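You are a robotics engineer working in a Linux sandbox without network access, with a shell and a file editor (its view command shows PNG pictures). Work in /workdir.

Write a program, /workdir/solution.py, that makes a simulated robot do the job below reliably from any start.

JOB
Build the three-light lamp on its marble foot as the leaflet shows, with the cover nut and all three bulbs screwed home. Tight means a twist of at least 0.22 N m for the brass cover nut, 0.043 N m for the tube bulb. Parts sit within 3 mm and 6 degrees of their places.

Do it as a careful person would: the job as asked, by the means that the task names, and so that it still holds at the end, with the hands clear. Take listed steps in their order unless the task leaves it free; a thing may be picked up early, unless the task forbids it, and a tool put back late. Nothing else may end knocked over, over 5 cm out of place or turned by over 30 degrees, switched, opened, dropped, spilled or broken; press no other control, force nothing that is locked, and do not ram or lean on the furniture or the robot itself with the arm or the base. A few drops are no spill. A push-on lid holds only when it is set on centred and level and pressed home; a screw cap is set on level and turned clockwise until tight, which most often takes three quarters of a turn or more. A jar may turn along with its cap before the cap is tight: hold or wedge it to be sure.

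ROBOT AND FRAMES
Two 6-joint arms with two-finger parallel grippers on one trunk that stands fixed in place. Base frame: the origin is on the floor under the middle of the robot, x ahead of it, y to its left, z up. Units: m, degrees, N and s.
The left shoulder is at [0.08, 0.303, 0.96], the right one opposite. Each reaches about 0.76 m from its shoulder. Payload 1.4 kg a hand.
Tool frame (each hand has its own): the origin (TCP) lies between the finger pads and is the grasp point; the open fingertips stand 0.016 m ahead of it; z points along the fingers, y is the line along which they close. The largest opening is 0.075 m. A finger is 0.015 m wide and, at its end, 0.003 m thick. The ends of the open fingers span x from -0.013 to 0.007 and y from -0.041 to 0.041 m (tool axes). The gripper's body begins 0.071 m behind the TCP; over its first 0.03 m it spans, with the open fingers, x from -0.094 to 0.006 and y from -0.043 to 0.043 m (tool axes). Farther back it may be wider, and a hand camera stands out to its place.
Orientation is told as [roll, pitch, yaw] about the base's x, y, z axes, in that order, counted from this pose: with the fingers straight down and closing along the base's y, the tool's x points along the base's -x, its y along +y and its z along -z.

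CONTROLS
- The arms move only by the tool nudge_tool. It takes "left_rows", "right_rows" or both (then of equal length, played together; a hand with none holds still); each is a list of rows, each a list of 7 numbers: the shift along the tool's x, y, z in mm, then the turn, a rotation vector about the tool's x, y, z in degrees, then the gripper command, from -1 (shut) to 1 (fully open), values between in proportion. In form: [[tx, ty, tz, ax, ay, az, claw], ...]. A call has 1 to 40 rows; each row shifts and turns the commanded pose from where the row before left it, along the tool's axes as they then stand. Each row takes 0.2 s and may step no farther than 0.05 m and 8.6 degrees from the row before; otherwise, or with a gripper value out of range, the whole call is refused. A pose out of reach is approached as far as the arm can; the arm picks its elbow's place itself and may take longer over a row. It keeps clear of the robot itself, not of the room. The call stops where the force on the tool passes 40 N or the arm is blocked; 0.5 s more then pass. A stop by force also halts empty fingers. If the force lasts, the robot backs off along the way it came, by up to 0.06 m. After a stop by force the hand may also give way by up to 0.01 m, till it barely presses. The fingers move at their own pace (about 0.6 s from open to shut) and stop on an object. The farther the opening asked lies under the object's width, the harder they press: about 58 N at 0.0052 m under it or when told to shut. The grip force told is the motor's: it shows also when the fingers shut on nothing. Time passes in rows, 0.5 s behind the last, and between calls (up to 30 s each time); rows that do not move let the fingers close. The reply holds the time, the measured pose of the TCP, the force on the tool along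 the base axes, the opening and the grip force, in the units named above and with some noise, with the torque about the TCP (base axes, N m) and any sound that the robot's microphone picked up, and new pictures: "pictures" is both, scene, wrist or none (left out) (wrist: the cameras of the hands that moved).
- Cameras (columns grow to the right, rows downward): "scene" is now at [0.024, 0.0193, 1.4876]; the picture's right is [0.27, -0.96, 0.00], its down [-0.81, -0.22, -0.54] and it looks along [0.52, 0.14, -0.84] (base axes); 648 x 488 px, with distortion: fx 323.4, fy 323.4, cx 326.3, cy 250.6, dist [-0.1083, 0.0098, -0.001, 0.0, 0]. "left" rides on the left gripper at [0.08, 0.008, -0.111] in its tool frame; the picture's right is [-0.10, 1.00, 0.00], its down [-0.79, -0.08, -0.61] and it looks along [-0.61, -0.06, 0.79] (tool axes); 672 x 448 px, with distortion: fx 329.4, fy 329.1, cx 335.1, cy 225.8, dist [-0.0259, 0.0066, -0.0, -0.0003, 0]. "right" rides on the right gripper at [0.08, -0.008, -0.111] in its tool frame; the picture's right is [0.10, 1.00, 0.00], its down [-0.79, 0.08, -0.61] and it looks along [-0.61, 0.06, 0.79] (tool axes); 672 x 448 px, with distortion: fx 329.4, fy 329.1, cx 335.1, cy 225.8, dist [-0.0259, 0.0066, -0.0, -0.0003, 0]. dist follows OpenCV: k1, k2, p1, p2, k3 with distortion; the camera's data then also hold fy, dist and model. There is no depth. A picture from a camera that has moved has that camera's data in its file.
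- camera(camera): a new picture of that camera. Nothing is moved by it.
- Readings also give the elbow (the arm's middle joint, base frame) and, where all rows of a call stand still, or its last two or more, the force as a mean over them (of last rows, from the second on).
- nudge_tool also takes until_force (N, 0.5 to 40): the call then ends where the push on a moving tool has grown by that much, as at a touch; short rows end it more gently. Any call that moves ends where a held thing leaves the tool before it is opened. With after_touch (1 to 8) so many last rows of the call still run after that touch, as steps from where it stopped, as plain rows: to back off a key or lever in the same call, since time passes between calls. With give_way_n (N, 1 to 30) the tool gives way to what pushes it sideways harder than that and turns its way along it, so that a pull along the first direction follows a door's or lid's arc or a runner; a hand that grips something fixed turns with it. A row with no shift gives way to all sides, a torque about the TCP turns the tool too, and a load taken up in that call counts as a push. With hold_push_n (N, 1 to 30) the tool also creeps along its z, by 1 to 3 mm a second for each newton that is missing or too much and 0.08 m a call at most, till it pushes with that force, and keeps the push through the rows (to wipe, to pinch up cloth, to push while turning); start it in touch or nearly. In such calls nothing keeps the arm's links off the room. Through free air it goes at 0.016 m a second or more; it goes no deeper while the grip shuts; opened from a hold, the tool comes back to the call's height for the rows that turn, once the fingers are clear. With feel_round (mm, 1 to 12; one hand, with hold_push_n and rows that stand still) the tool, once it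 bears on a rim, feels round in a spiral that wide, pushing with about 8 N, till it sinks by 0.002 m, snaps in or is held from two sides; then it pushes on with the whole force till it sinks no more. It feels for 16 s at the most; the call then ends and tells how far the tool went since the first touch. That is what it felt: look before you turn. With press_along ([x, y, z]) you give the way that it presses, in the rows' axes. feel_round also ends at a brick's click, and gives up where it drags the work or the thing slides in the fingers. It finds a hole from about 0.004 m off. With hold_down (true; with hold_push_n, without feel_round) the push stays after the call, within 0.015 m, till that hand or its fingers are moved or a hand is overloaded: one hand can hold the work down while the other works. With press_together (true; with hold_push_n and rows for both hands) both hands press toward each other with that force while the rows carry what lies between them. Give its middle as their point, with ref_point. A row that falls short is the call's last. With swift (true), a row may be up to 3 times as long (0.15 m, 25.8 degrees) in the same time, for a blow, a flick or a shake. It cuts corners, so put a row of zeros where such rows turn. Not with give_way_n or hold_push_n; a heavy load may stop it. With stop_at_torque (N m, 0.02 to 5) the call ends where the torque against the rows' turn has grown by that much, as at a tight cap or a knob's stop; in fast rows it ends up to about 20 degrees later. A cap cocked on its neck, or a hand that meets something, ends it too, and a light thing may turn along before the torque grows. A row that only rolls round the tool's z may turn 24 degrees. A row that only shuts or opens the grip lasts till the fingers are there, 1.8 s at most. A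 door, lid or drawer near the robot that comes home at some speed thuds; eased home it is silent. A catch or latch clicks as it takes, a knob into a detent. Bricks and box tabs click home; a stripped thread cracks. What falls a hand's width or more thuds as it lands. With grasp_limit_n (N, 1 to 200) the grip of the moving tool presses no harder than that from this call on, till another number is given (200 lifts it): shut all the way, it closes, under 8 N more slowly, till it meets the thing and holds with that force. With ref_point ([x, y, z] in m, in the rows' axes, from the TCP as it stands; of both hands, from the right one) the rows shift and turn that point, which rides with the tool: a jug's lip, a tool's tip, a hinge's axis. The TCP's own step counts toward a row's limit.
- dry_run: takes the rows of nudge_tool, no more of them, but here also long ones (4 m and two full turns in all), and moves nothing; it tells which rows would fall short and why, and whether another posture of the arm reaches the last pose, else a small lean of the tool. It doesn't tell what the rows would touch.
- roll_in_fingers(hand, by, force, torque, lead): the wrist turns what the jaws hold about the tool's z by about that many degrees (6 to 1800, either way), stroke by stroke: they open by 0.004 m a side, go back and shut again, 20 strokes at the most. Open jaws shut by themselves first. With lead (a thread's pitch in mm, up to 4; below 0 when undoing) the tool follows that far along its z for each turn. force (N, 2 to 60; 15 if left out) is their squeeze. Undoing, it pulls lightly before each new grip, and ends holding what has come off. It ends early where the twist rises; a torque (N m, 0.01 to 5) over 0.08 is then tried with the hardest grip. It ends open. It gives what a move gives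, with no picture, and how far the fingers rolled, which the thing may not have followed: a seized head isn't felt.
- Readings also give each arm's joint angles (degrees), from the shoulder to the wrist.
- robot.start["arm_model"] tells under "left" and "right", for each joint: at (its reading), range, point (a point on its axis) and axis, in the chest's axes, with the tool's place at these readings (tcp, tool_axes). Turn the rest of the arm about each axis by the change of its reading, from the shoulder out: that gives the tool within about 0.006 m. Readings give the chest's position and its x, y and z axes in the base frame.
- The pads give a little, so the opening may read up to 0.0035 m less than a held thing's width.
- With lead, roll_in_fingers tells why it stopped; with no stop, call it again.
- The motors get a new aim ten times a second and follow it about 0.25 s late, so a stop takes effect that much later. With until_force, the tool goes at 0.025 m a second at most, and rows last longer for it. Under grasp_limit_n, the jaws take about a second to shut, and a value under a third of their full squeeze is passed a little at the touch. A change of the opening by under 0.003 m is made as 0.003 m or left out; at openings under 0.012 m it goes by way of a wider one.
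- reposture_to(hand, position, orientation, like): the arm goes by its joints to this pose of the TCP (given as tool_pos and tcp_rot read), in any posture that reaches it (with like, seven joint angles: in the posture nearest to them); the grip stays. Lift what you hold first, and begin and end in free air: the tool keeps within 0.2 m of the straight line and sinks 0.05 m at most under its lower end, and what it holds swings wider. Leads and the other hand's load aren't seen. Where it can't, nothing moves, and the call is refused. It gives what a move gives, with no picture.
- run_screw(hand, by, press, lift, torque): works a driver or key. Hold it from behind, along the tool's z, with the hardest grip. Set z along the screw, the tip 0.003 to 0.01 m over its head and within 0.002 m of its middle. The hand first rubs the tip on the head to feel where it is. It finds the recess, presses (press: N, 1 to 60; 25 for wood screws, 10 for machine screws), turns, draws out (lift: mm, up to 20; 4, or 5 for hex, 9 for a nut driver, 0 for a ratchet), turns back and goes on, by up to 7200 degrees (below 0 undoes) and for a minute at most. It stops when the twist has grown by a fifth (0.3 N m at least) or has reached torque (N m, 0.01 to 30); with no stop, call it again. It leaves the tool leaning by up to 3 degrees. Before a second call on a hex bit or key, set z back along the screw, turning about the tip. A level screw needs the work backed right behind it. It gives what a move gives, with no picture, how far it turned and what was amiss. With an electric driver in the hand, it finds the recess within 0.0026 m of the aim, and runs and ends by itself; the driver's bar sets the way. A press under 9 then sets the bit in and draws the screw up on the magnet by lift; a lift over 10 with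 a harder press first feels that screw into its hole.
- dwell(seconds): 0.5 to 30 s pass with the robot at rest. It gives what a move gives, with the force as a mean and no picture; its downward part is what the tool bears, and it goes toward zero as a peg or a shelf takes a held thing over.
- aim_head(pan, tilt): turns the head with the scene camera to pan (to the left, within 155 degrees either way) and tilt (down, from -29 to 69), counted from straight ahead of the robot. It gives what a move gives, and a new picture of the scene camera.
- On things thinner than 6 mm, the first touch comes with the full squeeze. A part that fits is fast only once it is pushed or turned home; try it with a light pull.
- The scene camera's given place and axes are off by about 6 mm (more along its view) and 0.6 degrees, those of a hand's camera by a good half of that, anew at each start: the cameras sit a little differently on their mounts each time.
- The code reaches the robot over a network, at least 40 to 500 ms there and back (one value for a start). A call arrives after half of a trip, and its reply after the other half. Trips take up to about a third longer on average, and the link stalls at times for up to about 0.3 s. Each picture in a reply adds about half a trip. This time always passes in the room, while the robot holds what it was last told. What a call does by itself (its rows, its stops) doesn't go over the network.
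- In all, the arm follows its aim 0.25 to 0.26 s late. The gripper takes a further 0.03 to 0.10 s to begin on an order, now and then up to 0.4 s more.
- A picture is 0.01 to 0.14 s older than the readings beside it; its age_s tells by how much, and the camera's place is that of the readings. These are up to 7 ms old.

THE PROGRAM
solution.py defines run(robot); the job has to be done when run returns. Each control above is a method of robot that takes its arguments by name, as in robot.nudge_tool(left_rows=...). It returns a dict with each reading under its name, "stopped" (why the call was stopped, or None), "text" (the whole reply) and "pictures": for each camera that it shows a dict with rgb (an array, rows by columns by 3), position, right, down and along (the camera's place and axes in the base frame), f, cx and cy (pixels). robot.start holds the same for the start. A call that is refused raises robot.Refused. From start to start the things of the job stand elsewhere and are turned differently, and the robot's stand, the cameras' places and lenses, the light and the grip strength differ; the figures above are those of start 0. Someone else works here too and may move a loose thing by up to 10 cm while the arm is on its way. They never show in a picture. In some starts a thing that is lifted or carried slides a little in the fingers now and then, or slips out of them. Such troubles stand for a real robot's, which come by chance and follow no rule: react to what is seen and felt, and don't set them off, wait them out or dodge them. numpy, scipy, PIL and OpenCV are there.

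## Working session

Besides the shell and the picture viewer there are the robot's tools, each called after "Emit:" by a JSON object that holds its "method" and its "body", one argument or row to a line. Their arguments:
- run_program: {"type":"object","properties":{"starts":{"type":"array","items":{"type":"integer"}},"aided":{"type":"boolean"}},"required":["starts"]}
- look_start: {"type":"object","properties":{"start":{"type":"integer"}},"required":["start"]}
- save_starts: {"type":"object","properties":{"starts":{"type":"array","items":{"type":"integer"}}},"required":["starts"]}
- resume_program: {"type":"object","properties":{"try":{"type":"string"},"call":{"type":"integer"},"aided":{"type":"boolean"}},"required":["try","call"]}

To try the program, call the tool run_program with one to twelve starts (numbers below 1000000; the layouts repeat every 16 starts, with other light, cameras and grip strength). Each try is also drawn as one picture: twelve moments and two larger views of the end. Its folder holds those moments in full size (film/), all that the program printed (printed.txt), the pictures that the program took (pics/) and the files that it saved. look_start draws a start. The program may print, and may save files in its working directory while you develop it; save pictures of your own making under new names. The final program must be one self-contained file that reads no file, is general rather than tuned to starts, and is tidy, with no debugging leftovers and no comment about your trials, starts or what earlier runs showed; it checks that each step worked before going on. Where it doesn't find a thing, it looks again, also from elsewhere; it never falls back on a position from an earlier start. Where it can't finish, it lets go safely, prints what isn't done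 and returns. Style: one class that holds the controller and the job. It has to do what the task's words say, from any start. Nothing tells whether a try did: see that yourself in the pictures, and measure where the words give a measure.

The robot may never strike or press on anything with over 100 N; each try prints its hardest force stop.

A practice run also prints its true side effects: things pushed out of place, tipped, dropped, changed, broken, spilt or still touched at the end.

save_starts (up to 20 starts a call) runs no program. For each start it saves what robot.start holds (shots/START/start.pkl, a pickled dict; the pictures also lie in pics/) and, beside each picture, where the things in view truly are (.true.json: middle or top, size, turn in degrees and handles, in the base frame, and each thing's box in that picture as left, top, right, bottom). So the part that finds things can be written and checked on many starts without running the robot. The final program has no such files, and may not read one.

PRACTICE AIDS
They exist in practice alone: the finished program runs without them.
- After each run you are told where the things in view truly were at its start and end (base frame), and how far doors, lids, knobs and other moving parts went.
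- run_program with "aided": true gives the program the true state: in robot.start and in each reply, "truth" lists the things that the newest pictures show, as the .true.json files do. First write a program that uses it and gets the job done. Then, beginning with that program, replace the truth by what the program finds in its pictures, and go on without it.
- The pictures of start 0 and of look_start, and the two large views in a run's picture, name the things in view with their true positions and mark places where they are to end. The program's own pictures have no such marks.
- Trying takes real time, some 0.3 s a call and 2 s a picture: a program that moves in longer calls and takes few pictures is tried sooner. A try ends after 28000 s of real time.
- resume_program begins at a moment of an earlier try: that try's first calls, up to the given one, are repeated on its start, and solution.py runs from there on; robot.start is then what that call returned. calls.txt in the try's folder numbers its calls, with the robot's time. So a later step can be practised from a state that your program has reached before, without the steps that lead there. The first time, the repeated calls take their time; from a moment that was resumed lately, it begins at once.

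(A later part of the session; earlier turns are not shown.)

```bash
cd /workdir && cat src/b2_fit.py src/b3_find.py
```

```text
# ---------------------------------------------------------------- fitting shapes to pictures

def prepare(view):
    """Adds to a view its tones (light and two colour differences) and a map of its edges' directions."""
    r, g, b = np.moveaxis(np.sqrt((view.rgb.astype(np.float32) + 6) / 261), -1, 0)
    view.tones = np.dstack([cv2.GaussianBlur((r + 2 * g + b) / 4, (0, 0), 0.6),
                            cv2.GaussianBlur(np.dstack([r - g, 0.6 * (b - g)]), (0, 0), 0.9)])
    gx, gy = (cv2.Scharr(view.tones, cv2.CV_32F, *d, scale=1 / 32) for d in ((1, 0), (0, 1)))
    xx, xy, yy = (gx * gx).sum(-1), (gx * gy).sum(-1), (gy * gy).sum(-1)
    view.grain = max(float(np.sqrt(np.percentile(xx + yy, 30))), 0.002)
    view.ridges = np.dstack([xx - yy, 2 * xy]) / (xx + yy + (3 * view.grain) ** 2)[..., None]
    view.soft_ridges = cv2.GaussianBlur(view.ridges, (0, 0), 0.9)
    return view


def painted(view, things):
    """Which pixels the things, given as (shape, pose), cover."""
    mask = np.zeros(view.rgb.shape[:2], np.uint8)
    for shape, T in things:
        pixels, depth = project(view, carry(T, shape.facets.reshape(-1, 3)))
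        for facet in np.int32(pixels.reshape(-1, 4, 2)[depth.reshape(-1, 4).min(1) > 0.01]):
            cv2.fillConvexPoly(mask, facet, 1)
    return mask


def sample(image, pixels):
    flat = np.float32(pixels).reshape(-1, pixels.shape[-2], 2)
    found = [cv2.remap(image, flat[k:k + 30000], None, cv2.INTER_LINEAR) for k in range(0, len(flat), 30000)]
    return np.concatenate(found).reshape(pixels.shape[:-1] + image.shape[2:])


def in_picture(view, pixels, depth):
    size = np.array(view.rgb.shape[1::-1])
    return (depth > 0.03) & (np.abs(pixels - size / 2) < size / 2 - 4).all(-1)


def hidden(eye, points, things):
    """Which points lie behind one of the things, given as (shape, pose)."""
    covered = np.zeros(len(points), bool)
    for shape, T in things:
        local = carry(inv(T), np.vstack([eye, points]))
        rays, middle = local[1:] - local[0], shape.middle - local[0]
        near = np.flatnonzero(~covered & (norm(np.cross(unit(rays), middle)) < shape.radius))
        if len(near):
            facets = shape.facets - local[0]
            offset = (facets.mean(1) * shape.normals).sum(1)
            facets, planes = facets[offset < -1e-6], (shape.normals / np.minimum(offset, -1e-6)[:, None])[offset < -1e-6]
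            walls = np.cross(facets, np.roll(facets, -1, 1))
            hit = np.float32(rays[near] - 1.5 * MM * unit(rays[near])) @ np.float32(planes.T) > 1
            for k in range(4):
                hit &= np.float32(rays[near]) @ np.float32(walls[:, k].T) <= 0
            covered[near] = hit.any(1)
    return covered


def outline(view, shape, T, others=(), most=300):
    """Spots on the shape's edges that show in the view, and the pixels of edge that each stands for."""
    eye = carry(inv(T), view.T[:3, 3])
    facing = (shape.sides @ (eye - shape.spots)[..., None])[..., 0] > 0
    spots = np.flatnonzero((facing[:, 0] != facing[:, 1]) | (shape.crease & facing[:, 0]))
    points = carry(T, shape.spots[spots])
    pixels, depth = project(view, points)
    run = project(view, points + shape.along[spots] @ T[:3, :3].T * shape.lengths[spots, None])[0] - pixels
    keep = np.flatnonzero(in_picture(view, pixels, depth) & (norm(run) > 0.2))
    stride = max(1.0, len(keep) / (2 * most))
    keep = keep[np.arange(0, len(keep) - 0.5, stride).astype(int)]
    keep = keep[~hidden(view.T[:3, 3], points[keep], [*view.hands, *others, (shape, T)])]
    return Record(spots=spots[keep], points=shape.spots[spots[keep]], weights=stride * norm(run[keep]),
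                  normals=unit(run[keep]) @ [[0, 1], [-1, 0]])


def agreement(ridges, line, pixels):
    """How well an outline at these pixels lies on a picture's edges: the sum over its length, each pixel up to 1."""
    x, y = line.normals.T
    found = sample(ridges, pixels)
    return found.reshape(found.shape[:-2] + (-1,)) @ np.float32(np.c_[x * x - y * y, 2 * x * y] * line.weights[:, None]).ravel()


def freedom(about, shifts=(), turns=()):
    """The ways a thing may have moved, one a row: shifts, and turns about a point, each of its likely size."""
    return np.array([np.r_[s, 0, 0, 0] for s in shifts] + [np.r_[np.cross(about, t), t] for t in turns])


def screwed(twist):
    motion = np.zeros((4, 4))
    motion[:3, :3], motion[:3, 3] = skew(twist[3:]), twist[:3]
    return linalg.expm(motion)


def edge_misses(view, line, T, reach):
    """How far along its normal each spot of an outline finds an edge, and how clearly."""
    steps = np.arange(-np.ceil(2 * reach) - 1, np.ceil(2 * reach) + 1.1, 0.5)
    pixels = project(view, carry(T, line.points))[0][:, None] + steps[:, None] * line.normals[:, None]
    across = line.normals[:, None] @ [[0, 1], [-1, 0]]
    tones = sum(sample(view.tones, pixels + k * across) for k in (-1, 0, 1)) / 3
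    slope = norm(tones[:, 2:] - tones[:, :-2])
    peak = (slope[:, 1:-1] >= slope[:, :-2]) & (slope[:, 1:-1] > slope[:, 2:])
    merit = peak * np.sqrt(slope[:, 1:-1]) * np.exp(-0.5 * (steps[2:-2] / reach) ** 2)
    best, rows = merit.argmax(1) + 1, np.arange(len(merit))
    a, b, c = (slope[rows, best + k] for k in (-1, 0, 1))
    misses = steps[best + 1] + np.clip(0.25 * (a - c) / np.minimum(a - 2 * b + c, -1e-9), -0.5, 0.5)
    return misses, peak.any(1) * b * b / (b * b + (4 * view.grain) ** 2)


def fit(views, shape, T, free, others=(), start=None, reach=2.5):
    """Moves a shape from T, in the ways that are free, till it lies on the edges in the views.

    Returns its pose, the freedom that is left, the share of its outline found and that outline's length."""
    amounts = np.zeros(len(free)) if start is None else np.array(start, float)
    for step in range(9):
        now = screwed(amounts @ free) @ T
        if step % 3 == 0:
            lines = [(view, line) for view in views if len((line := outline(view, shape, now, others)).points)]
        H, pull, width = np.eye(len(free)), -amounts, max(1.0, reach * 0.8 ** step)
        for view, line in lines:
            points = carry(now, line.points)
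            rates = (line.normals[:, None] @ pixel_rates(view.T, view.K[0, 0], points))[:, 0]
            rates = np.c_[rates, np.cross(points, rates)] @ free.T
            misses, clear = edge_misses(view, line, now, width)
            weights = 0.5 * line.weights * clear / (1 + (1.6 * misses / width) ** 2) ** 2
            H, pull = H + rates.T @ (weights[:, None] * rates), pull + rates.T @ (weights * misses)
        amounts = amounts + np.linalg.solve(H, pull)
    now, length = screwed(amounts @ free) @ T, sum(line.weights.sum() for _, line in lines)
    found = sum(agreement(view.ridges, line, project(view, carry(now, line.points))[0]) for view, line in lines)
    return Record(T=now, free=np.linalg.solve(np.linalg.cholesky(H), free), amounts=amounts,
                  share=float(found / max(length, 1)), length=length)


def search(views, shape, T, free, others=(), span=2.5, tries=3):
    """Like fit, but first scans the three freedoms that show most, out to `span` times their likely size."""
    lines = [(view, line) for view in views if len((line := outline(view, shape, T, others, 50)).points)]
    if not lines:
        return Record(T=T, free=free, amounts=np.zeros(len(free)), share=0.0, length=0.0)
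    rates = []
    for view, line in lines:
        points = carry(T, line.points)
        rates.append(pixel_rates(view.T, view.K[0, 0], points) @ (free[:, :3].T - skew(points) @ free[:, 3:].T))
    across = np.vstack([(line.normals[:, None] @ rate)[:, 0] for (_, line), rate in zip(lines, rates)])
    _, sizes, ways = np.linalg.svd(across / np.sqrt(len(across)))
    steps = [int(min(span * size / 1.2, most)) for size, most in zip(sizes, (16, 12, 4))]
    grid = np.stack(np.meshgrid(*[np.arange(-n, n + 1) * span / max(n, 1) for n in steps], indexing="ij"), -1)
    amounts = grid @ ways[:len(steps)]
    merit = sum(agreement(view.soft_ridges, line, np.float32(project(view, carry(T, line.points))[0])
                          + np.tensordot(np.float32(amounts), np.float32(rate), (-1, -1)))
                for (view, line), rate in zip(lines, rates))
    merit = merit / sum(line.weights.sum() for _, line in lines) - 0.008 * (grid ** 2).sum(-1)
    peaks = np.argwhere((merit == ndimage.maximum_filter(merit, 3)) & (merit >= min(0.6 * merit.max() - 0.03, merit.max())))
    peaks = sorted(map(tuple, peaks), key=lambda peak: -merit[peak])[:tries]
    return max((fit(views, shape, T, free, others, amounts[peak]) for peak in peaks),
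               key=lambda found: found.share - 0.006 * found.amounts @ found.amounts)


# ---------------------------------------------------------------- finding things on the table

TABLE = 0.74
CELL = 5 * MM
MAP = np.stack(np.meshgrid(np.arange(0.12, 0.76, CELL), np.arange(-0.58, 0.92, CELL), indexing="ij"), -1)
COUNTS = {"foot": 1, "block": 1, "column": 1, "hub": 1, "nut": 1, "arm": 3, "cup": 3, "sleeve": 3, "shade": 3,
          "bulb": 3}
SYMMETRY = {"hub": 120 * DEG, "arm": 360 * DEG, "block": 180 * DEG}
LYING = pose((0, 0, 0), (0, np.pi / 2, 0))


def grounded(kind, T):
    """T at the height at which the thing rests on the table, or an upright bulb in a hole of the block."""
    raised = 4 * MM * (kind == "bulb" and T[2, 2] > 0.9)
    return shifted(T, (TABLE + raised - carry(T, SHAPES[kind].corners)[:, 2].min()) * UP)


def resting(kind, attitude):
    """The pose of a thing that rests in this attitude with its middle over the origin."""
    return grounded(kind, shifted(attitude, -carry(attitude, SHAPES[kind].middle)))


def usual_rests(kind):
    return [resting(kind, LYING if kind == "bulb" else np.eye(4))]


def all_rests(kind):
    """Also the attitudes in which a thing may lie after a fall: those that keep its weight lowest."""
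    if kind in ("bulb", "foot", "block"):
        return usual_rests(kind)
    shape = SHAPES[kind]
    pitch, spin = np.meshgrid(np.arange(30, 181, 2), np.arange(0, 360, 6) if kind == "arm" else [0], indexing="ij")
    attitudes = pose(turn=np.multiply.outer(pitch * DEG, (0, 1, 0))) @ pose(turn=np.multiply.outer(spin * DEG, UP))
    height = -(attitudes[..., 2, :3] @ (shape.corners - shape.centre).T).min(-1)
    low = np.argwhere(height == ndimage.minimum_filter(height, (21, 9), mode=("nearest", "wrap")))
    return usual_rests(kind) + [resting(kind, attitudes[i, j]) for i, j in low
                                if i > 0 and (pitch[i, j] < 180 or kind != "arm")]


def hues(view):
    r, g, b = np.moveaxis(np.log(cv2.GaussianBlur(view.rgb, (0, 0), 1.2).astype(np.float32) + 10), -1, 0)
    return np.dstack([r - g, b - g, g])


def table_hue(views):
    """The commonest colour where the table must be."""
    cells = MAP[36:80:2, 76:220:2].reshape(-1, 2)
    found = []
    for view in views:
        pixels, depth = project(view, np.c_[cells, np.full(len(cells), TABLE)])
        found.append(sample(hues(view), pixels)[in_picture(view, pixels, depth) & (sample(view.open, pixels) > 0)])
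    found = np.vstack(found)
    counts, us, vs = np.histogram2d(found[:, 0], found[:, 1], np.arange(-0.4, 0.4, 0.01))
    i, j = np.unravel_index(ndimage.gaussian_filter(counts, 1).argmax(), counts.shape)
    return np.median(found[norm(found[:, :2] - (us[i] + 0.005, vs[j] + 0.005)) < 0.03], 0)


def paint_odds(view, bare):
    """For each pixel, how well it suits each paint. `bare` is the table's colour in this camera."""
    u, v, light = np.moveaxis(hues(view) - np.float32(bare), -1, 0)

    def over(value, soft):
        return np.clip(0.5 + value / (2 * soft), 0, 1)

    pale = over(u - 0.032, 0.012) * over(0.2 - u, 0.03)
    return np.dstack([over(-v - 0.9 * u - 0.1 - 0.1 * over(0.3 - light, 0.2), 0.06) * over(u - 0.03, 0.02),
                      over(u + v - 0.25, 0.1) * over(u - 0.2, 0.06),
                      over(v - u - 0.35, 0.12),
                      pale * over(v + 0.25, 0.05) * over(light + 0.55, 0.25),
                      np.maximum(pale * over(v - 0.01, 0.02) * over(-0.15 - light, 0.2), over(-1.6 - light, 0.25)),
                      over(u - 0.1, 0.02) * over(0.2 - u, 0.03) * over(v + 0.15, 0.05) * over(light + 0.1, 0.3),
                      over(0.034 - abs(u), 0.012) * over(0.09 - abs(v), 0.03) * over(light + 1.8, 0.2)])


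def votes(views, bare, layers):
    """For each cell over the table, layer by layer, the mean of what the views show there."""
    points = np.float32(np.concatenate(np.broadcast_arrays(MAP[None], np.array(layers)[:, None, None, None]), -1)[..., :3])
    total, weight = np.zeros(points.shape[:3] + (7,), np.float32), np.zeros(points.shape[:3], np.float32)
    for view in views:
        pixels, depth = project(view, points[0])
        near = (norm(points[0] - view.T[:3, 3]) < 0.6) & (depth > 0) & (np.abs(pixels - (336, 224)) < 480).all(-1)
        if near.any():
            pixels, depth = project(view, points[:, near])
            share = in_picture(view, pixels, depth) * sample(view.open, pixels) / norm(points[:, near] - view.T[:3, 3]) ** 3
            odds = paint_odds(view, bare[view.hand])
            total[:, near] += np.concatenate([sample(odds[..., :4].copy(), pixels), sample(odds[..., 4:].copy(), pixels)],
                                             -1) * share[..., None]
            weight[:, near] += share
    return total / (weight[..., None] + 2)


def bare_table(views, bare):
    """The cells of the map in which the table's top shows."""
    labels = ndimage.label(ndimage.binary_opening(votes(views, bare, [TABLE])[0, ..., BARE] > 0.4))[0]
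    return labels == 1 + np.bincount(labels[labels > 0], minlength=2)[1:].argmax()


def distance_to(cells):
    return ndimage.distance_transform_edt(~cells) * CELL


def work_region(top):
    """The open part of the table with all that stands in it or at its rim."""
    filled = ndimage.binary_fill_holes(distance_to(top) <= 0.025)
    return distance_to(distance_to(~filled) > 0.07) < 0.095


def hull_of(cells):
    hull = np.zeros(MAP.shape[:2], np.uint8)
    return cv2.fillConvexPoly(hull, cv2.convexHull(np.int32(cells[:, ::-1])), 1) > 0


def footprint(shape, T):
    """The cells of the map that a thing covers."""
    cells = np.zeros(MAP.shape[:2], np.uint8)
    for facet in np.int32(np.round((carry(T, shape.facets)[..., 1::-1] - MAP[0, 0, ::-1]) / CELL)):
        cv2.fillConvexPoly(cells, facet, 1)
    return cells > 0


def colour_guesses(volume, region, kind, rest, most):
    """The poses at which a thing best suits the colours seen, and stands out from what is round it."""
    shape = SHAPES[kind]
    shown = shape.areas * (shape.paints != STEEL) * (shape.normals[:, 2] > 0.5 if kind == "block" else 1)
    picks = np.searchsorted(np.cumsum(shown), (np.arange(40) + 0.5) / 40 * shown.sum())
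    a, b = (np.arange(40) * np.array([[0.618], [0.414]]) + 0.5) % 1
    probes = (np.array([a * b, (1 - a) * b, (1 - a) * (1 - b), a * (1 - b)]).T[:, None] @ shape.facets[picks])[:, 0]
    shell = probes + 11 * MM * shape.normals[picks]
    if kind == "block":
        shell = probes * (1, 1, 0) / np.abs(probes[:, :2] / (0.09, 0.032)).max(1)[:, None] + probes * UP
    outside = cKDTree(shape.spots).query(shell)[0] > 8 * MM
    turn = SYMMETRY.get(kind, 0) * (kind != "hub") if abs(rest[2, 2]) > 0.99 else 2 * np.pi
    poses = pose(turn=np.outer(np.arange(0, max(turn, 1e-6), 10 * DEG), UP)) @ rest

    def mean(points, paints):
        cells = np.round((points - (0, 0, TABLE + CELL / 2)) / CELL).astype(int)
        found = [volume[paint, min(max(k, 0), volume.shape[1] - 1), 24 + i:, 24 + j:][:MAP.shape[0], :MAP.shape[1]]
                 for (i, j, k), paint in zip(cells, paints) if k >= -1]
        return sum(found) / len(found)

    merits = np.array([mean(carry(T, probes - 2 * MM * shape.normals[picks]), shape.paints[picks])
                       - mean(carry(T, shell[outside]), shape.paints[picks][outside]) for T in poses])
    merit = merits.max(0) * region
    peaks = np.argwhere((merit == ndimage.maximum_filter(merit, 5)) & (merit > 0.06))
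    peaks = sorted(map(tuple, peaks), key=lambda peak: -merit[peak])[:most]
    return [(shifted(poses[merits[:, i, j].argmax()], (*MAP[i, j], 0)), merit[i, j]) for i, j in peaks]


def best_views(views, shape, T, count, others=()):
    middle = carry(T, shape.middle)
    near = sorted([view for view in views if in_picture(view, *project(view, middle))],
                  key=lambda view: norm(view.T[:3, 3] - middle))[:2 * count + 1]
    return sorted(near, key=lambda view: -outline(view, shape, T, others, 40).weights.sum())[:count]


def is_round(kind, T):
    """Whether a thing looks the same however it is turned about the vertical."""
    return kind not in SYMMETRY and abs(T[2, 2]) > 0.98


def locate(views, kind, T, shift, others=(), lift=1.5 * MM, any_yaw=False):
    """Fits a thing that rests near T."""
    shape = SHAPES[kind]
    middle = carry(T, 35 * MM * UP if kind == "bulb" else shape.middle)
    free = freedom(middle, np.diag([shift, shift, lift]), [] if is_round(kind, T) else [(8 if any_yaw else 5) * DEG * UP])
    yaws = {"hub": np.arange(0, 120, 24), "bulb": [0, 180]}.get(kind, [0]) if any_yaw and not is_round(kind, T) else [0]
    return max((search(views, shape, turned(T, yaw * DEG * UP, middle), free, others, tries=1 + 2 * (len(yaws) < 3))
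                for yaw in yaws), key=lambda found: found.share)


def find_things(views, bare, region, wanted, known, rests):
    """Finds up to the wanted number of each kind in a region of the map, away from the known (shape, pose) pairs."""
    volume = np.moveaxis(votes(views, bare, TABLE + CELL * (np.arange(16) + 0.5)), -1, 0)
    taken = []
    for shape, T in known:
        cells, heights = footprint(shape, T), carry(T, shape.corners)[:, 2] - TABLE
        if heights.min() < 0.01:
            volume[:, :int(heights.max() / CELL) + 1, cells] = 0
            taken += [cells] * (shape is not SHAPES["block"])
    region = region & ~np.any([np.zeros_like(region), *taken], 0)
    volume = np.pad(volume, ((0, 0), (0, 0), (24, 24), (24, 24)))
    guesses = []
    for kind, count in wanted.items():
        starts = [start for rest in rests(kind) for start in colour_guesses(volume, region, kind, rest, 2 * count + 4)]
        if kind == "bulb":
            starts += [(grounded(kind, T @ pose((x * MM, 0, 0))), 0.5)
                       for shape, T in known if shape is SHAPES["block"] for x in HOLES]
        for T, colour in starts:
            found = locate(best_views(views, SHAPES[kind], T, 3, known), kind, T, 3 * MM, known, any_yaw=True)
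            guesses.append(Record(kind=kind, T=found.T, share=found.share, colour=colour,
                                  merit=(found.share + 0.3 * min(colour, 0.5)) * min(1, found.length / 150)))
    things = []
    for guess in sorted(guesses, key=lambda g: -g.merit):
        if guess.merit > 0.55 and sum(t.kind == guess.kind for t in things) < wanted[guess.kind]:
            cells = footprint(SHAPES[guess.kind], guess.T)
            if guess.kind == "block" or all((cells & c).sum() <= 0.25 * min(cells.sum(), c.sum()) for c in taken):
                things.append(guess)
                taken += [cells] * (guess.kind != "block")
    return things, guesses


def levelling(things):
    """The move that takes the plane on which the things stand to the table's height."""
    feet = np.array([t.T[:3, 3] for t in things if t.kind != "bulb"]) - (0.4, 0.2, TABLE)
    rates, weights = np.c_[np.ones(len(feet)), feet[:, :2]], np.ones(len(feet))
    for _ in range(5):
        plane = np.linalg.solve(rates.T @ (weights[:, None] * rates) + np.diag([0.01, 0.005, 0.005]),
                                rates.T @ (weights * feet[:, 2]))
        weights = 1 / (1 + ((rates @ plane - feet[:, 2]) / MM) ** 2)
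    return turned(pose((0, 0, -plane[0])), (-plane[2], plane[1], 0), (0.4, 0.2, TABLE))


def clutter(free, top):
    """Points on all that may stand where the table's top doesn't show: the farther in, the higher it may be."""
    cells = np.argwhere(top)
    depth = np.minimum(distance_to(free), distance_to(~hull_of(np.vstack([cells, cells + (80, 12)]))) - 2 * CELL)
    height = np.clip(3 * depth + 40 * depth ** 2, 0, 0.3) * (depth > 0)
    levels = np.arange(CELL, 0.3, CELL)
    solid = height[..., None] >= levels
    i, j, k = np.nonzero(solid & ~ndimage.binary_erosion(np.pad(solid, ((0, 0), (0, 0), (0, 1))), border_value=1)[..., :-1])
    return thinned(np.c_[MAP[i, j], TABLE + levels[k]], 8 * MM)
```

```bash
cd /workdir && cat src/b4_plan.py src/c_ctl.py src/d_look.py
```

```text
# ---------------------------------------------------------------- holds and the room they need

# height on the thing, its width there, how far ahead of the TCP the pads meet it (mm); whether it is fit to build with
GRIPS = {"foot": [(62, 7.2, 0, 1)], "column": [(55.5, 41.2, 2, 1), (25, 45.6, 3, 0)], "hub": [(12.5, 58, 7, 1)],
         "arm": [(62, 19.3, 0, 1), (13, 28.8, 6, 0)], "nut": [(26, 27.9, 3, 1)], "cup": [(10.6, 51, 9, 1)],
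         "sleeve": [(38.5, 37.9, 3, 1), (14, 26.9, 5, 0)], "shade": [(61, 60.3, 9, 1)],
         "bulb": [(42, 24, 3, 1), (34, 24, 7, 0), (23, 24, 7, 0), (6, 13, 7, 0)]}
SQUEEZE = {"foot": 200, "column": 30, "hub": 35, "arm": 45, "nut": 30, "cup": 18, "sleeve": 18, "shade": 14, "bulb": 14}
DROOP = {"foot": 0.022}      # how far a thing's weight pulls the hand down
TILTS = np.r_[-135:-14:15, 0, 8, 15, 22, 30, 37, 45, 52, 60:136:15] * DEG
SPINS = upright(0, 0, 0) @ pose(turn=np.outer(np.arange(36) * 10 * DEG, UP))
BACK = 0.065        # how far the hand draws back from a hold
CAMERA = np.array([0.08, 0, -0.111])

# balls that fill the hand: x, y, z and radius in mm
FINGER_BALLS = np.array([(x, y, z, r) for xs, y, z, r in [
    ((-2, 5), 1.7, 12, 3), ((-11, -4, 3), 2.7, 3, 4), ((-19, -8, 2), 4, -8, 5.5), ((-29, -14, 0), 7.5, -22, 8),
    ((-44, -23, -3), 11, -38, 11), ((-68, -48, -28, -6), 14, -56, 14)] for x in xs]) * MM
BODY_BALLS = np.array([(x, y, -86, 26) for x in (-74, -44, -14) for y in (-24, 24)]
                      + [(-44, 0, -125, 40), (-44, 0, -166, 46), (88, 0, -121, 31), (25, 0, -115, 14),
                         (52, 0, -118, 14)]) * MM
FINGER_CORNERS = np.array([(x, y, z) for x, z, ys in [(7, 15, (0, 3)), (-4, 15, (0, 3)), (-17, 0, (6,)), (-80, -53, (25,))]
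                           for y in ys]) * MM


def holds_of(kind):
    """The tool poses, in a thing's own frame, at which the hand may hold it."""
    spins = np.arange(3, 36, 6) if kind == "hub" else np.arange(36)
    grip, tilt, spin = (a.ravel() for a in np.meshgrid(np.arange(len(GRIPS[kind])), TILTS, spins, indexing="ij"))
    height, width, lead, fit_ = np.array(GRIPS[kind], float)[grip].T
    T = SPINS[spin] @ tool_pose(np.outer(height * MM, UP), 0 * tilt, tilt) @ pose(np.outer(-lead * MM, UP))
    family = np.unique(np.c_[grip, tilt, spin % {"arm": 36, "hub": 12}.get(kind, 1)], axis=0, return_inverse=True)[1]
    return Record(T=T, width=width * MM, tilt=tilt, family=family, opening=np.minimum(width + 20, 75) * MM,
                  builds=(fit_ > 0) & (tilt >= 0) & (tilt < 46 * DEG), passes=(height < 25) & (np.abs(tilt + np.pi / 2) < 0.3))


HOLDS = {kind: holds_of(kind) for kind in GRIPS}


def both_fingers(points, opening):
    points = points + np.multiply.outer(opening / 2, (0, 1, 0))[..., None, :]
    return np.concatenate([points, points * (1, -1, 1)], -2)


def arm_balls(hand, tools, opening):
    """Middles and radii of balls that fill fingers, hand and forearm at each tool pose."""
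    points = forward(hand, inverse(hand, tools)[0])[1]
    fore = points[:, 3, None] + np.linspace(0, 1, 5)[:, None] * (points[:, 2, None] - points[:, 3, None])
    return (np.concatenate([carry(tools, both_fingers(FINGER_BALLS[:, :3], opening)), carry(tools, BODY_BALLS[:, :3]),
                            fore], 1), np.r_[FINGER_BALLS[:, 3], FINGER_BALLS[:, 3], BODY_BALLS[:, 3], [0.05] * 5])


def finger_height(tools, opening):
    return carry(tools, both_fingers(FINGER_CORNERS, opening))[..., 2].min(-1) - TABLE


def gaps(room, middles, radii):
    """How far each set of balls keeps from the points in the room, the other arm and the robot's deck."""
    near = np.minimum(room.tree.query(middles, distance_upper_bound=0.085)[0], 0.085)
    deck = norm(np.maximum(np.abs(middles - (-0.2, 0, 0.83)) - (0.36, 0.42, 0.063), 0))
    near = np.minimum(near, deck)
    for middle, radius in room.balls:
        near = np.minimum(near, norm(middles - middle) - radius)
    return (near - radii).min(-1)


def hand_gaps(room, hand, tools, opening):
    middles, radii = arm_balls(hand, tools, opening)
    body = 2 * len(FINGER_BALLS)
    return np.minimum(gaps(room, middles, radii), (middles[:, body:, 2] - radii[body:]).min(1) - TABLE)


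def crowding(gap):
    """The cost of coming this near to something."""
    return np.where(gap > 1.5 * MM, (np.maximum(12 * MM - gap, 0) / (4.5 * MM)) ** 2, np.inf)


def cheapest(costs, further, most=900):
    """The choice whose known cost and further cost add up least, and that sum. Further costs are found lazily."""
    order, best = np.argsort(costs)[:most], (None, np.inf)
    for first in range(0, len(order), 60):
        batch = order[first:first + 60]
        batch = batch[costs[batch] < best[1]]
        if not len(batch):
            break
        total = costs[batch] + further(batch)
        if total.min() < best[1]:
            best = batch[total.argmin()], total.min()
    return best


# x, y, z in m; heading and tilt in degrees
SURVEY = {
    "left": [(.25, .50, .97, 35, 5), (.33, .60, .97, 10, 15), (.36, .55, .97, -60, 10), (.24, .36, .94, -10, 20),
             (.38, .36, .96, 55, 10), (.38, .32, .95, -50, 35), (.25, .28, 1.0, -85, 0), (.26, .14, .94, -20, 20),
             (.40, .12, .97, -25, 40), (.36, .06, .96, -100, 15), (.28, .10, .98, 30, 0)],
    "right": [(.26, -.08, .97, 10, 10), (.38, -.04, .96, 80, 20), (.40, -.12, .96, 20, 40), (.36, -.14, .97, -45, 0),
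              (.24, -.20, .93, 40, 20), (.26, -.28, 1.0, 85, 0), (.38, -.30, .95, 50, 35), (.24, -.33, .94, 0, 15),
              (.36, -.42, .96, 70, 10), (.30, -.48, .97, 25, 25), (.27, -.42, .98, -10, -5)]}


STEM = 3        # the stack of parts on the foot's stem; the stacks 0 to 2 stand on the arms

# in the leaflet's order: the height of each seat over its foot or arm, and how far the part is lowered onto it (mm)
SEATS = {"column": (23.6, 94.4), "hub": (81.6, 36.4), "arm": (88.6, 14.5), "nut": (103, 15), "cup": (26.3, 53.7),
         "sleeve": (29, 51), "bulb": (66.1, 14), "shade": (63, 61)}
# how far over its seat a screwed part meets its thread (mm), the squeeze (N), press (mm) and twist (N m) that tighten it
THREADS = {"nut": Record(start=7.7, squeeze=35, press=12, twist=0.36), "bulb": Record(start=5, squeeze=12, press=3, twist=0.1)}
SHAKE = np.array([0.8, 0.7, 0.8, 1.3, 1.5, 1.5]) * DEG      # more than friction holds each joint back


def stacks_of(kind):
    return range(3) if COUNTS[kind] == 3 else [STEM]


def seat_on(base, kind, stack):
    """The pose of a part on its foot or arm."""
    if kind == "arm":
        base = base @ upright(0, 0, 0, stack * 120 * DEG) @ pose((PIN + EYE, 0, 0))
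    return base @ pose(SEATS[kind][0] * MM * UP)


def lamp_at(foot, before=None):
    """The shapes and poses of the lamp's parts, up to a kind, on a foot that stands there."""
    things = [(SHAPES["foot"], foot)]
    for kind in SEATS:
        if kind == before:
            break
        for stack in stacks_of(kind):
            base = foot if stack == STEM or kind == "arm" else seat_on(foot, "arm", stack)
            things.append((SHAPES[kind], seat_on(base, kind, stack)))
    return things


def station(x, y, z, heading, tilt):
    return tool_pose(np.array([x, y, z]), heading * DEG, tilt * DEG)


def eased(count):
    """Shares of a way that starts and ends gently."""
    share = np.arange(1, count + 1) / count
    return share - 0.4 * np.sin(2 * np.pi * share) / (2 * np.pi)


class Setback(Exception):
    """A step didn't work as planned."""


class LampBuilder:
    """The controller and the job."""

    def __init__(self, robot):
        self.robot, self.reply = robot, robot.start
        self.errors = {hand: np.zeros(len(MOUNT_DOUBT)) for hand in HANDS}
        self.level = np.eye(4)
        self.aim = {hand: self.read_pose(hand) for hand in HANDS}
        self.opening = {hand: 0.075 for hand in HANDS}
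        self.parts, self.traces, self.site = [], [], None
        self.dice = np.random.default_rng(0)

    # ------------------------------------------------------------ readings and moves

    def read_pose(self, hand):
        T = pose(self.reply[f"{hand}_tool_pos"])
        T[:3, :3] = Rotation.from_euler("xyz", self.reply[f"{hand}_tcp_rot"], degrees=True).as_matrix()
        return T @ FINGERS_DOWN

    def joints(self, hand):
        return np.delete(self.reply[f"{hand}_joint angles"], 2) * DEG

    def width(self, hand):
        return self.reply[f"{hand}_gripper_width"]

    def correction(self, hand, q):
        return self.level @ corrected(hand, q, self.errors[hand])

    def tool(self, hand):
        """Where the tool truly is."""
        return self.correction(hand, self.joints(hand)) @ self.read_pose(hand)

    def goal(self, hand):
        """Where the tool truly comes to rest if nothing is in its way."""
        return self.correction(hand, inverse(hand, self.aim[hand])[0]) @ self.aim[hand]

    def in_motor_terms(self, hand, T):
        q = inverse(hand, inv(self.level) @ T)[0]
        return inv(self.correction(hand, q - joint_error(hand, q - self.errors[hand][:6], self.errors[hand]))) @ T

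    def rebase(self, hand):
        """Counts further moves from where the tool rests, which makes up for friction and load."""
        self.aim[hand] = self.read_pose(hand)

    def play(self, moves, pictures="none", **options):
        """Takes each hand through its poses, one a row; a number among them is a new opening. False if cut short."""
        rows, stride = {hand: [] for hand in moves}, 2.5 if options.get("swift") else 1
        for hand, poses in moves.items():
            for T in poses:
                if np.isscalar(T):
                    self.opening[hand], target = T, self.aim[hand]
                else:
                    target = self.in_motor_terms(hand, T)
                step = inv(self.aim[hand]) @ target
                shift, turn = step[:3, 3] / MM, turn_between(np.eye(4), step)
                count = int(max(norm(shift) / 48, norm(turn) / (8.4 * DEG)) / stride) + 1
                rows[hand] += [np.r_[shift @ pose(turn=turn * k / count)[:3, :3] / count, turn / DEG / count,
                                     min(self.opening[hand] / 0.0375 - 1, 1)].round(4).tolist() for k in range(count)]
                self.aim[hand] = target
        total = max(map(len, rows.values()))
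        for hand in rows:
            rows[hand] += [[0.0] * 6 + rows[hand][-1][6:]] * (total - len(rows[hand]))
        for first in range(0, total, 40):
            self.reply = self.robot.nudge_tool(**{f"{hand}_rows": rows[hand][first:first + 40] for hand in rows},
                                               pictures=pictures if first + 40 >= total else "none", **options)
            self.heard()  #D
            for part in self.parts:
                if part.hand:
                    part.T = self.tool(part.hand) @ inv(part.hold)
            if self.reply["stopped"] or any("out of reach" in key for key in self.reply):
                for hand in rows:
                    self.rebase(hand)
                return False
        return True

    def line(self, start, end, step):
        """Poses along a straight move."""
        shift, turn = end[:3, 3] - start[:3, 3], turn_between(start, end)
        count = int(np.ceil(1.4 * max(norm(shift) / step, norm(turn) / (8 * DEG), 0.1)))
        return [shifted(turned(start, s * turn, start[:3, 3]), s * shift) for s in eased(count)]

    def swing(self, hand, start, end):
        """Poses along a move in which all joints turn evenly."""
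        a, b = inverse(hand, start)[0], inverse(hand, end)[0]
        way = forward(hand, np.linspace(a, b, 9))[0]
        count = 1.4 * 8 * max(max(norm(B[:3, 3] - A[:3, 3]) / 0.045, norm(turn_between(A, B)) / (8 * DEG))
                              for A, B in zip(way, way[1:]))
        return list(forward(hand, a + eased(int(count) + 1)[:, None] * (b - a))[0])

    def glide(self, hand, *stations, step=0.03, rest=0, **options):
        """Straight moves from station to station."""
        poses = [self.goal(hand)]
        for T in stations:
            poses += self.line(poses[-1], T, step)
        return self.play({hand: poses[1:] + poses[-1:] * rest}, **options)

    def grip(self, hand, opening, newtons=200):
        self.play({hand: [opening]}, grasp_limit_n=newtons)
        self.rebase(hand)
        return self.width(hand)

    def travel(self, hand, end, **options):
        """Takes a hand to a pose by a free way."""
        poses = [self.goal(hand)]
        for T in self.plan_route(hand, poses[0], end):
            poses += self.swing(hand, poses[-1], T)
        through = self.play({hand: poses[1:] + poses[-1:]}, **options)
        self.check_grip(hand)
        if not through:
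            raise Setback(f"the {hand} hand was stopped on its way")

    def park(self, hand):
        home = station(0.25, 0.35 * SIDE[hand], 0.98, 0, 10)
        if norm(self.goal(hand)[:3, 3] - home[:3, 3]) > 0.02:
            self.travel(hand, home)

    def shake(self, hand, T):
        """Poses of a dying shake of all joints about T, which leaves none held back by friction but hardly moves the tool."""
        q = inverse(hand, T)[0]
        ways = SHAKE * (2 * np.indices([2] * 6).reshape(6, -1).T - 1)
        way = ways[norm((forward(hand, q + ways)[0] - T)[:, :3, 3] * (1, 1, 2)).argmin()]
        return list(forward(hand, q + np.outer([1, -0.85, 0.7, -0.55, 0.4, -0.25, 0.1, 0], way))[0])

    def settle(self, hand, T, within):
        """Brings the tool to rest at T."""
        for _ in range(3):
            if not self.play({hand: self.line(self.goal(hand), T, 0.01) + self.shake(hand, T)}):
                raise Setback(f"the {hand} hand was stopped")
            miss = self.tool(hand)[:3, 3] - T[:3, 3]
            self.say("settle", hand, miss / MM, turn_between(T, self.tool(hand)) / DEG)  #D
            if norm(miss * (1, 1, 0.4)) < within and norm(turn_between(T, self.tool(hand))) < within / 0.05:
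                break
            self.rebase(hand)

    # ------------------------------------------------------------ looking

    def view(self, hand):
        picture = self.reply["pictures"][hand]
        view = Record(hand=hand, rgb=picture["rgb"], given=camera_pose(picture), dist=np.array(picture["dist"], float),
                      K=np.array([[picture["f"], 0, picture["cx"]], [0, picture["fy"], picture["cy"]], [0, 0, 1]]),
                      q=self.joints(hand), read=self.read_pose(hand), widths={h: self.width(h) for h in HANDS},
                      readings={h: (self.joints(h), self.read_pose(h)) for h in HANDS})
        return prepare(self.placed(view))

    def look(self, hand):
        self.reply = {**self.reply, "pictures": self.robot.camera(camera=hand)["pictures"]}
        return self.view(hand)

    def placed(self, view, T=None):
        """Sets where a view's camera and the hands were."""
        tools = {hand: self.correction(hand, q) @ read for hand, (q, read) in view.readings.items()}
        tool = tools[view.hand]
        view.T = seated(tool @ inv(view.read) @ view.given, tool, self.errors[view.hand][6:12]) if T is None else T
        view.hands = [shape for hand in HANDS for shape in hand_shapes(tools[hand], view.widths[hand])]
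        view.open = 1 - painted(view, view.hands)
        return view

    def look_round(self):
        """Takes both cameras over the empty-handed round of stations."""
        views = []
        for stations in zip(*SURVEY.values()):
            ways = {hand: self.swing(hand, self.goal(hand), station(*s)) for hand, s in zip(SURVEY, stations)}
            self.play({hand: way + way[-1:] * 2 for hand, way in ways.items()}, pictures="wrist")
            views += [self.view(hand) for hand in HANDS]
        return views

    def shapes(self, *but):
        return [(SHAPES[part.kind], part.T) for part in self.parts if not any(part is b for b in but)]

    def loose(self, kind):
        return [part for part in self.parts if part.kind == kind and (part.stack is None or kind == "foot")]

    def missing(self):
        counts = {kind: count - sum(part.kind == kind for part in self.parts) for kind, count in COUNTS.items()}
        return {kind: count for kind, count in counts.items() if count}

    def add_missing(self, views, region, rests):
        things, self.guesses = find_things(views, self.bare, region, self.missing(), self.shapes(), rests)
        self.parts += [Record(kind=thing.kind, T=thing.T, hand=None, stack=None, cleared=False, share=thing.share) for thing in things]
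        self.say('found', [(t.kind, round(t.share, 2), round(lean_of(t.T) / DEG)) for t in things if len(things) < 5], self.missing())  #D

    def refit(self, views, lift):
        for part in self.parts:
            others = self.shapes(part)
            found = locate(best_views(views, SHAPES[part.kind], part.T, 4, others), part.kind, part.T, 2 * MM, others,
                           lift, any_yaw=part.kind == "bulb")
            part.T, part.share = found.T, found.share

    def survey(self):
        """Learns the arms' errors, finds the things, and maps the table."""
        views = self.look_round()
        self.errors = bundle_adjust(views)[0]
        self.map_table(views)

    def map_table(self, views):
        self.bare = {hand: table_hue([view for view in views if view.hand == hand]) for hand in HANDS}
        self.region = work_region(bare_table(views, self.bare))
        self.add_missing(views, self.region, usual_rests)
        self.refit(views, 3 * MM)
        self.level = levelling(self.parts)
        for view in views:
            self.placed(view, self.level @ view.T)
        for part in self.parts:
            part.T = grounded(part.kind, shifted(part.T, carry(self.level, part.T[:3, 3]) - part.T[:3, 3]))
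        if self.missing():
            self.add_missing(views, self.region, usual_rests)
        self.refit(views, MM)
        covered = np.any([footprint(*thing) for thing in self.shapes()], 0)
        top = bare_table(views, self.bare)
        free = top | (distance_to(covered) < 0.012)
        holes = ndimage.label(~free)[0]
        self.free = free | (np.bincount(holes.ravel()) < 100)[holes]
        self.clutter = clutter(self.free, top)
```

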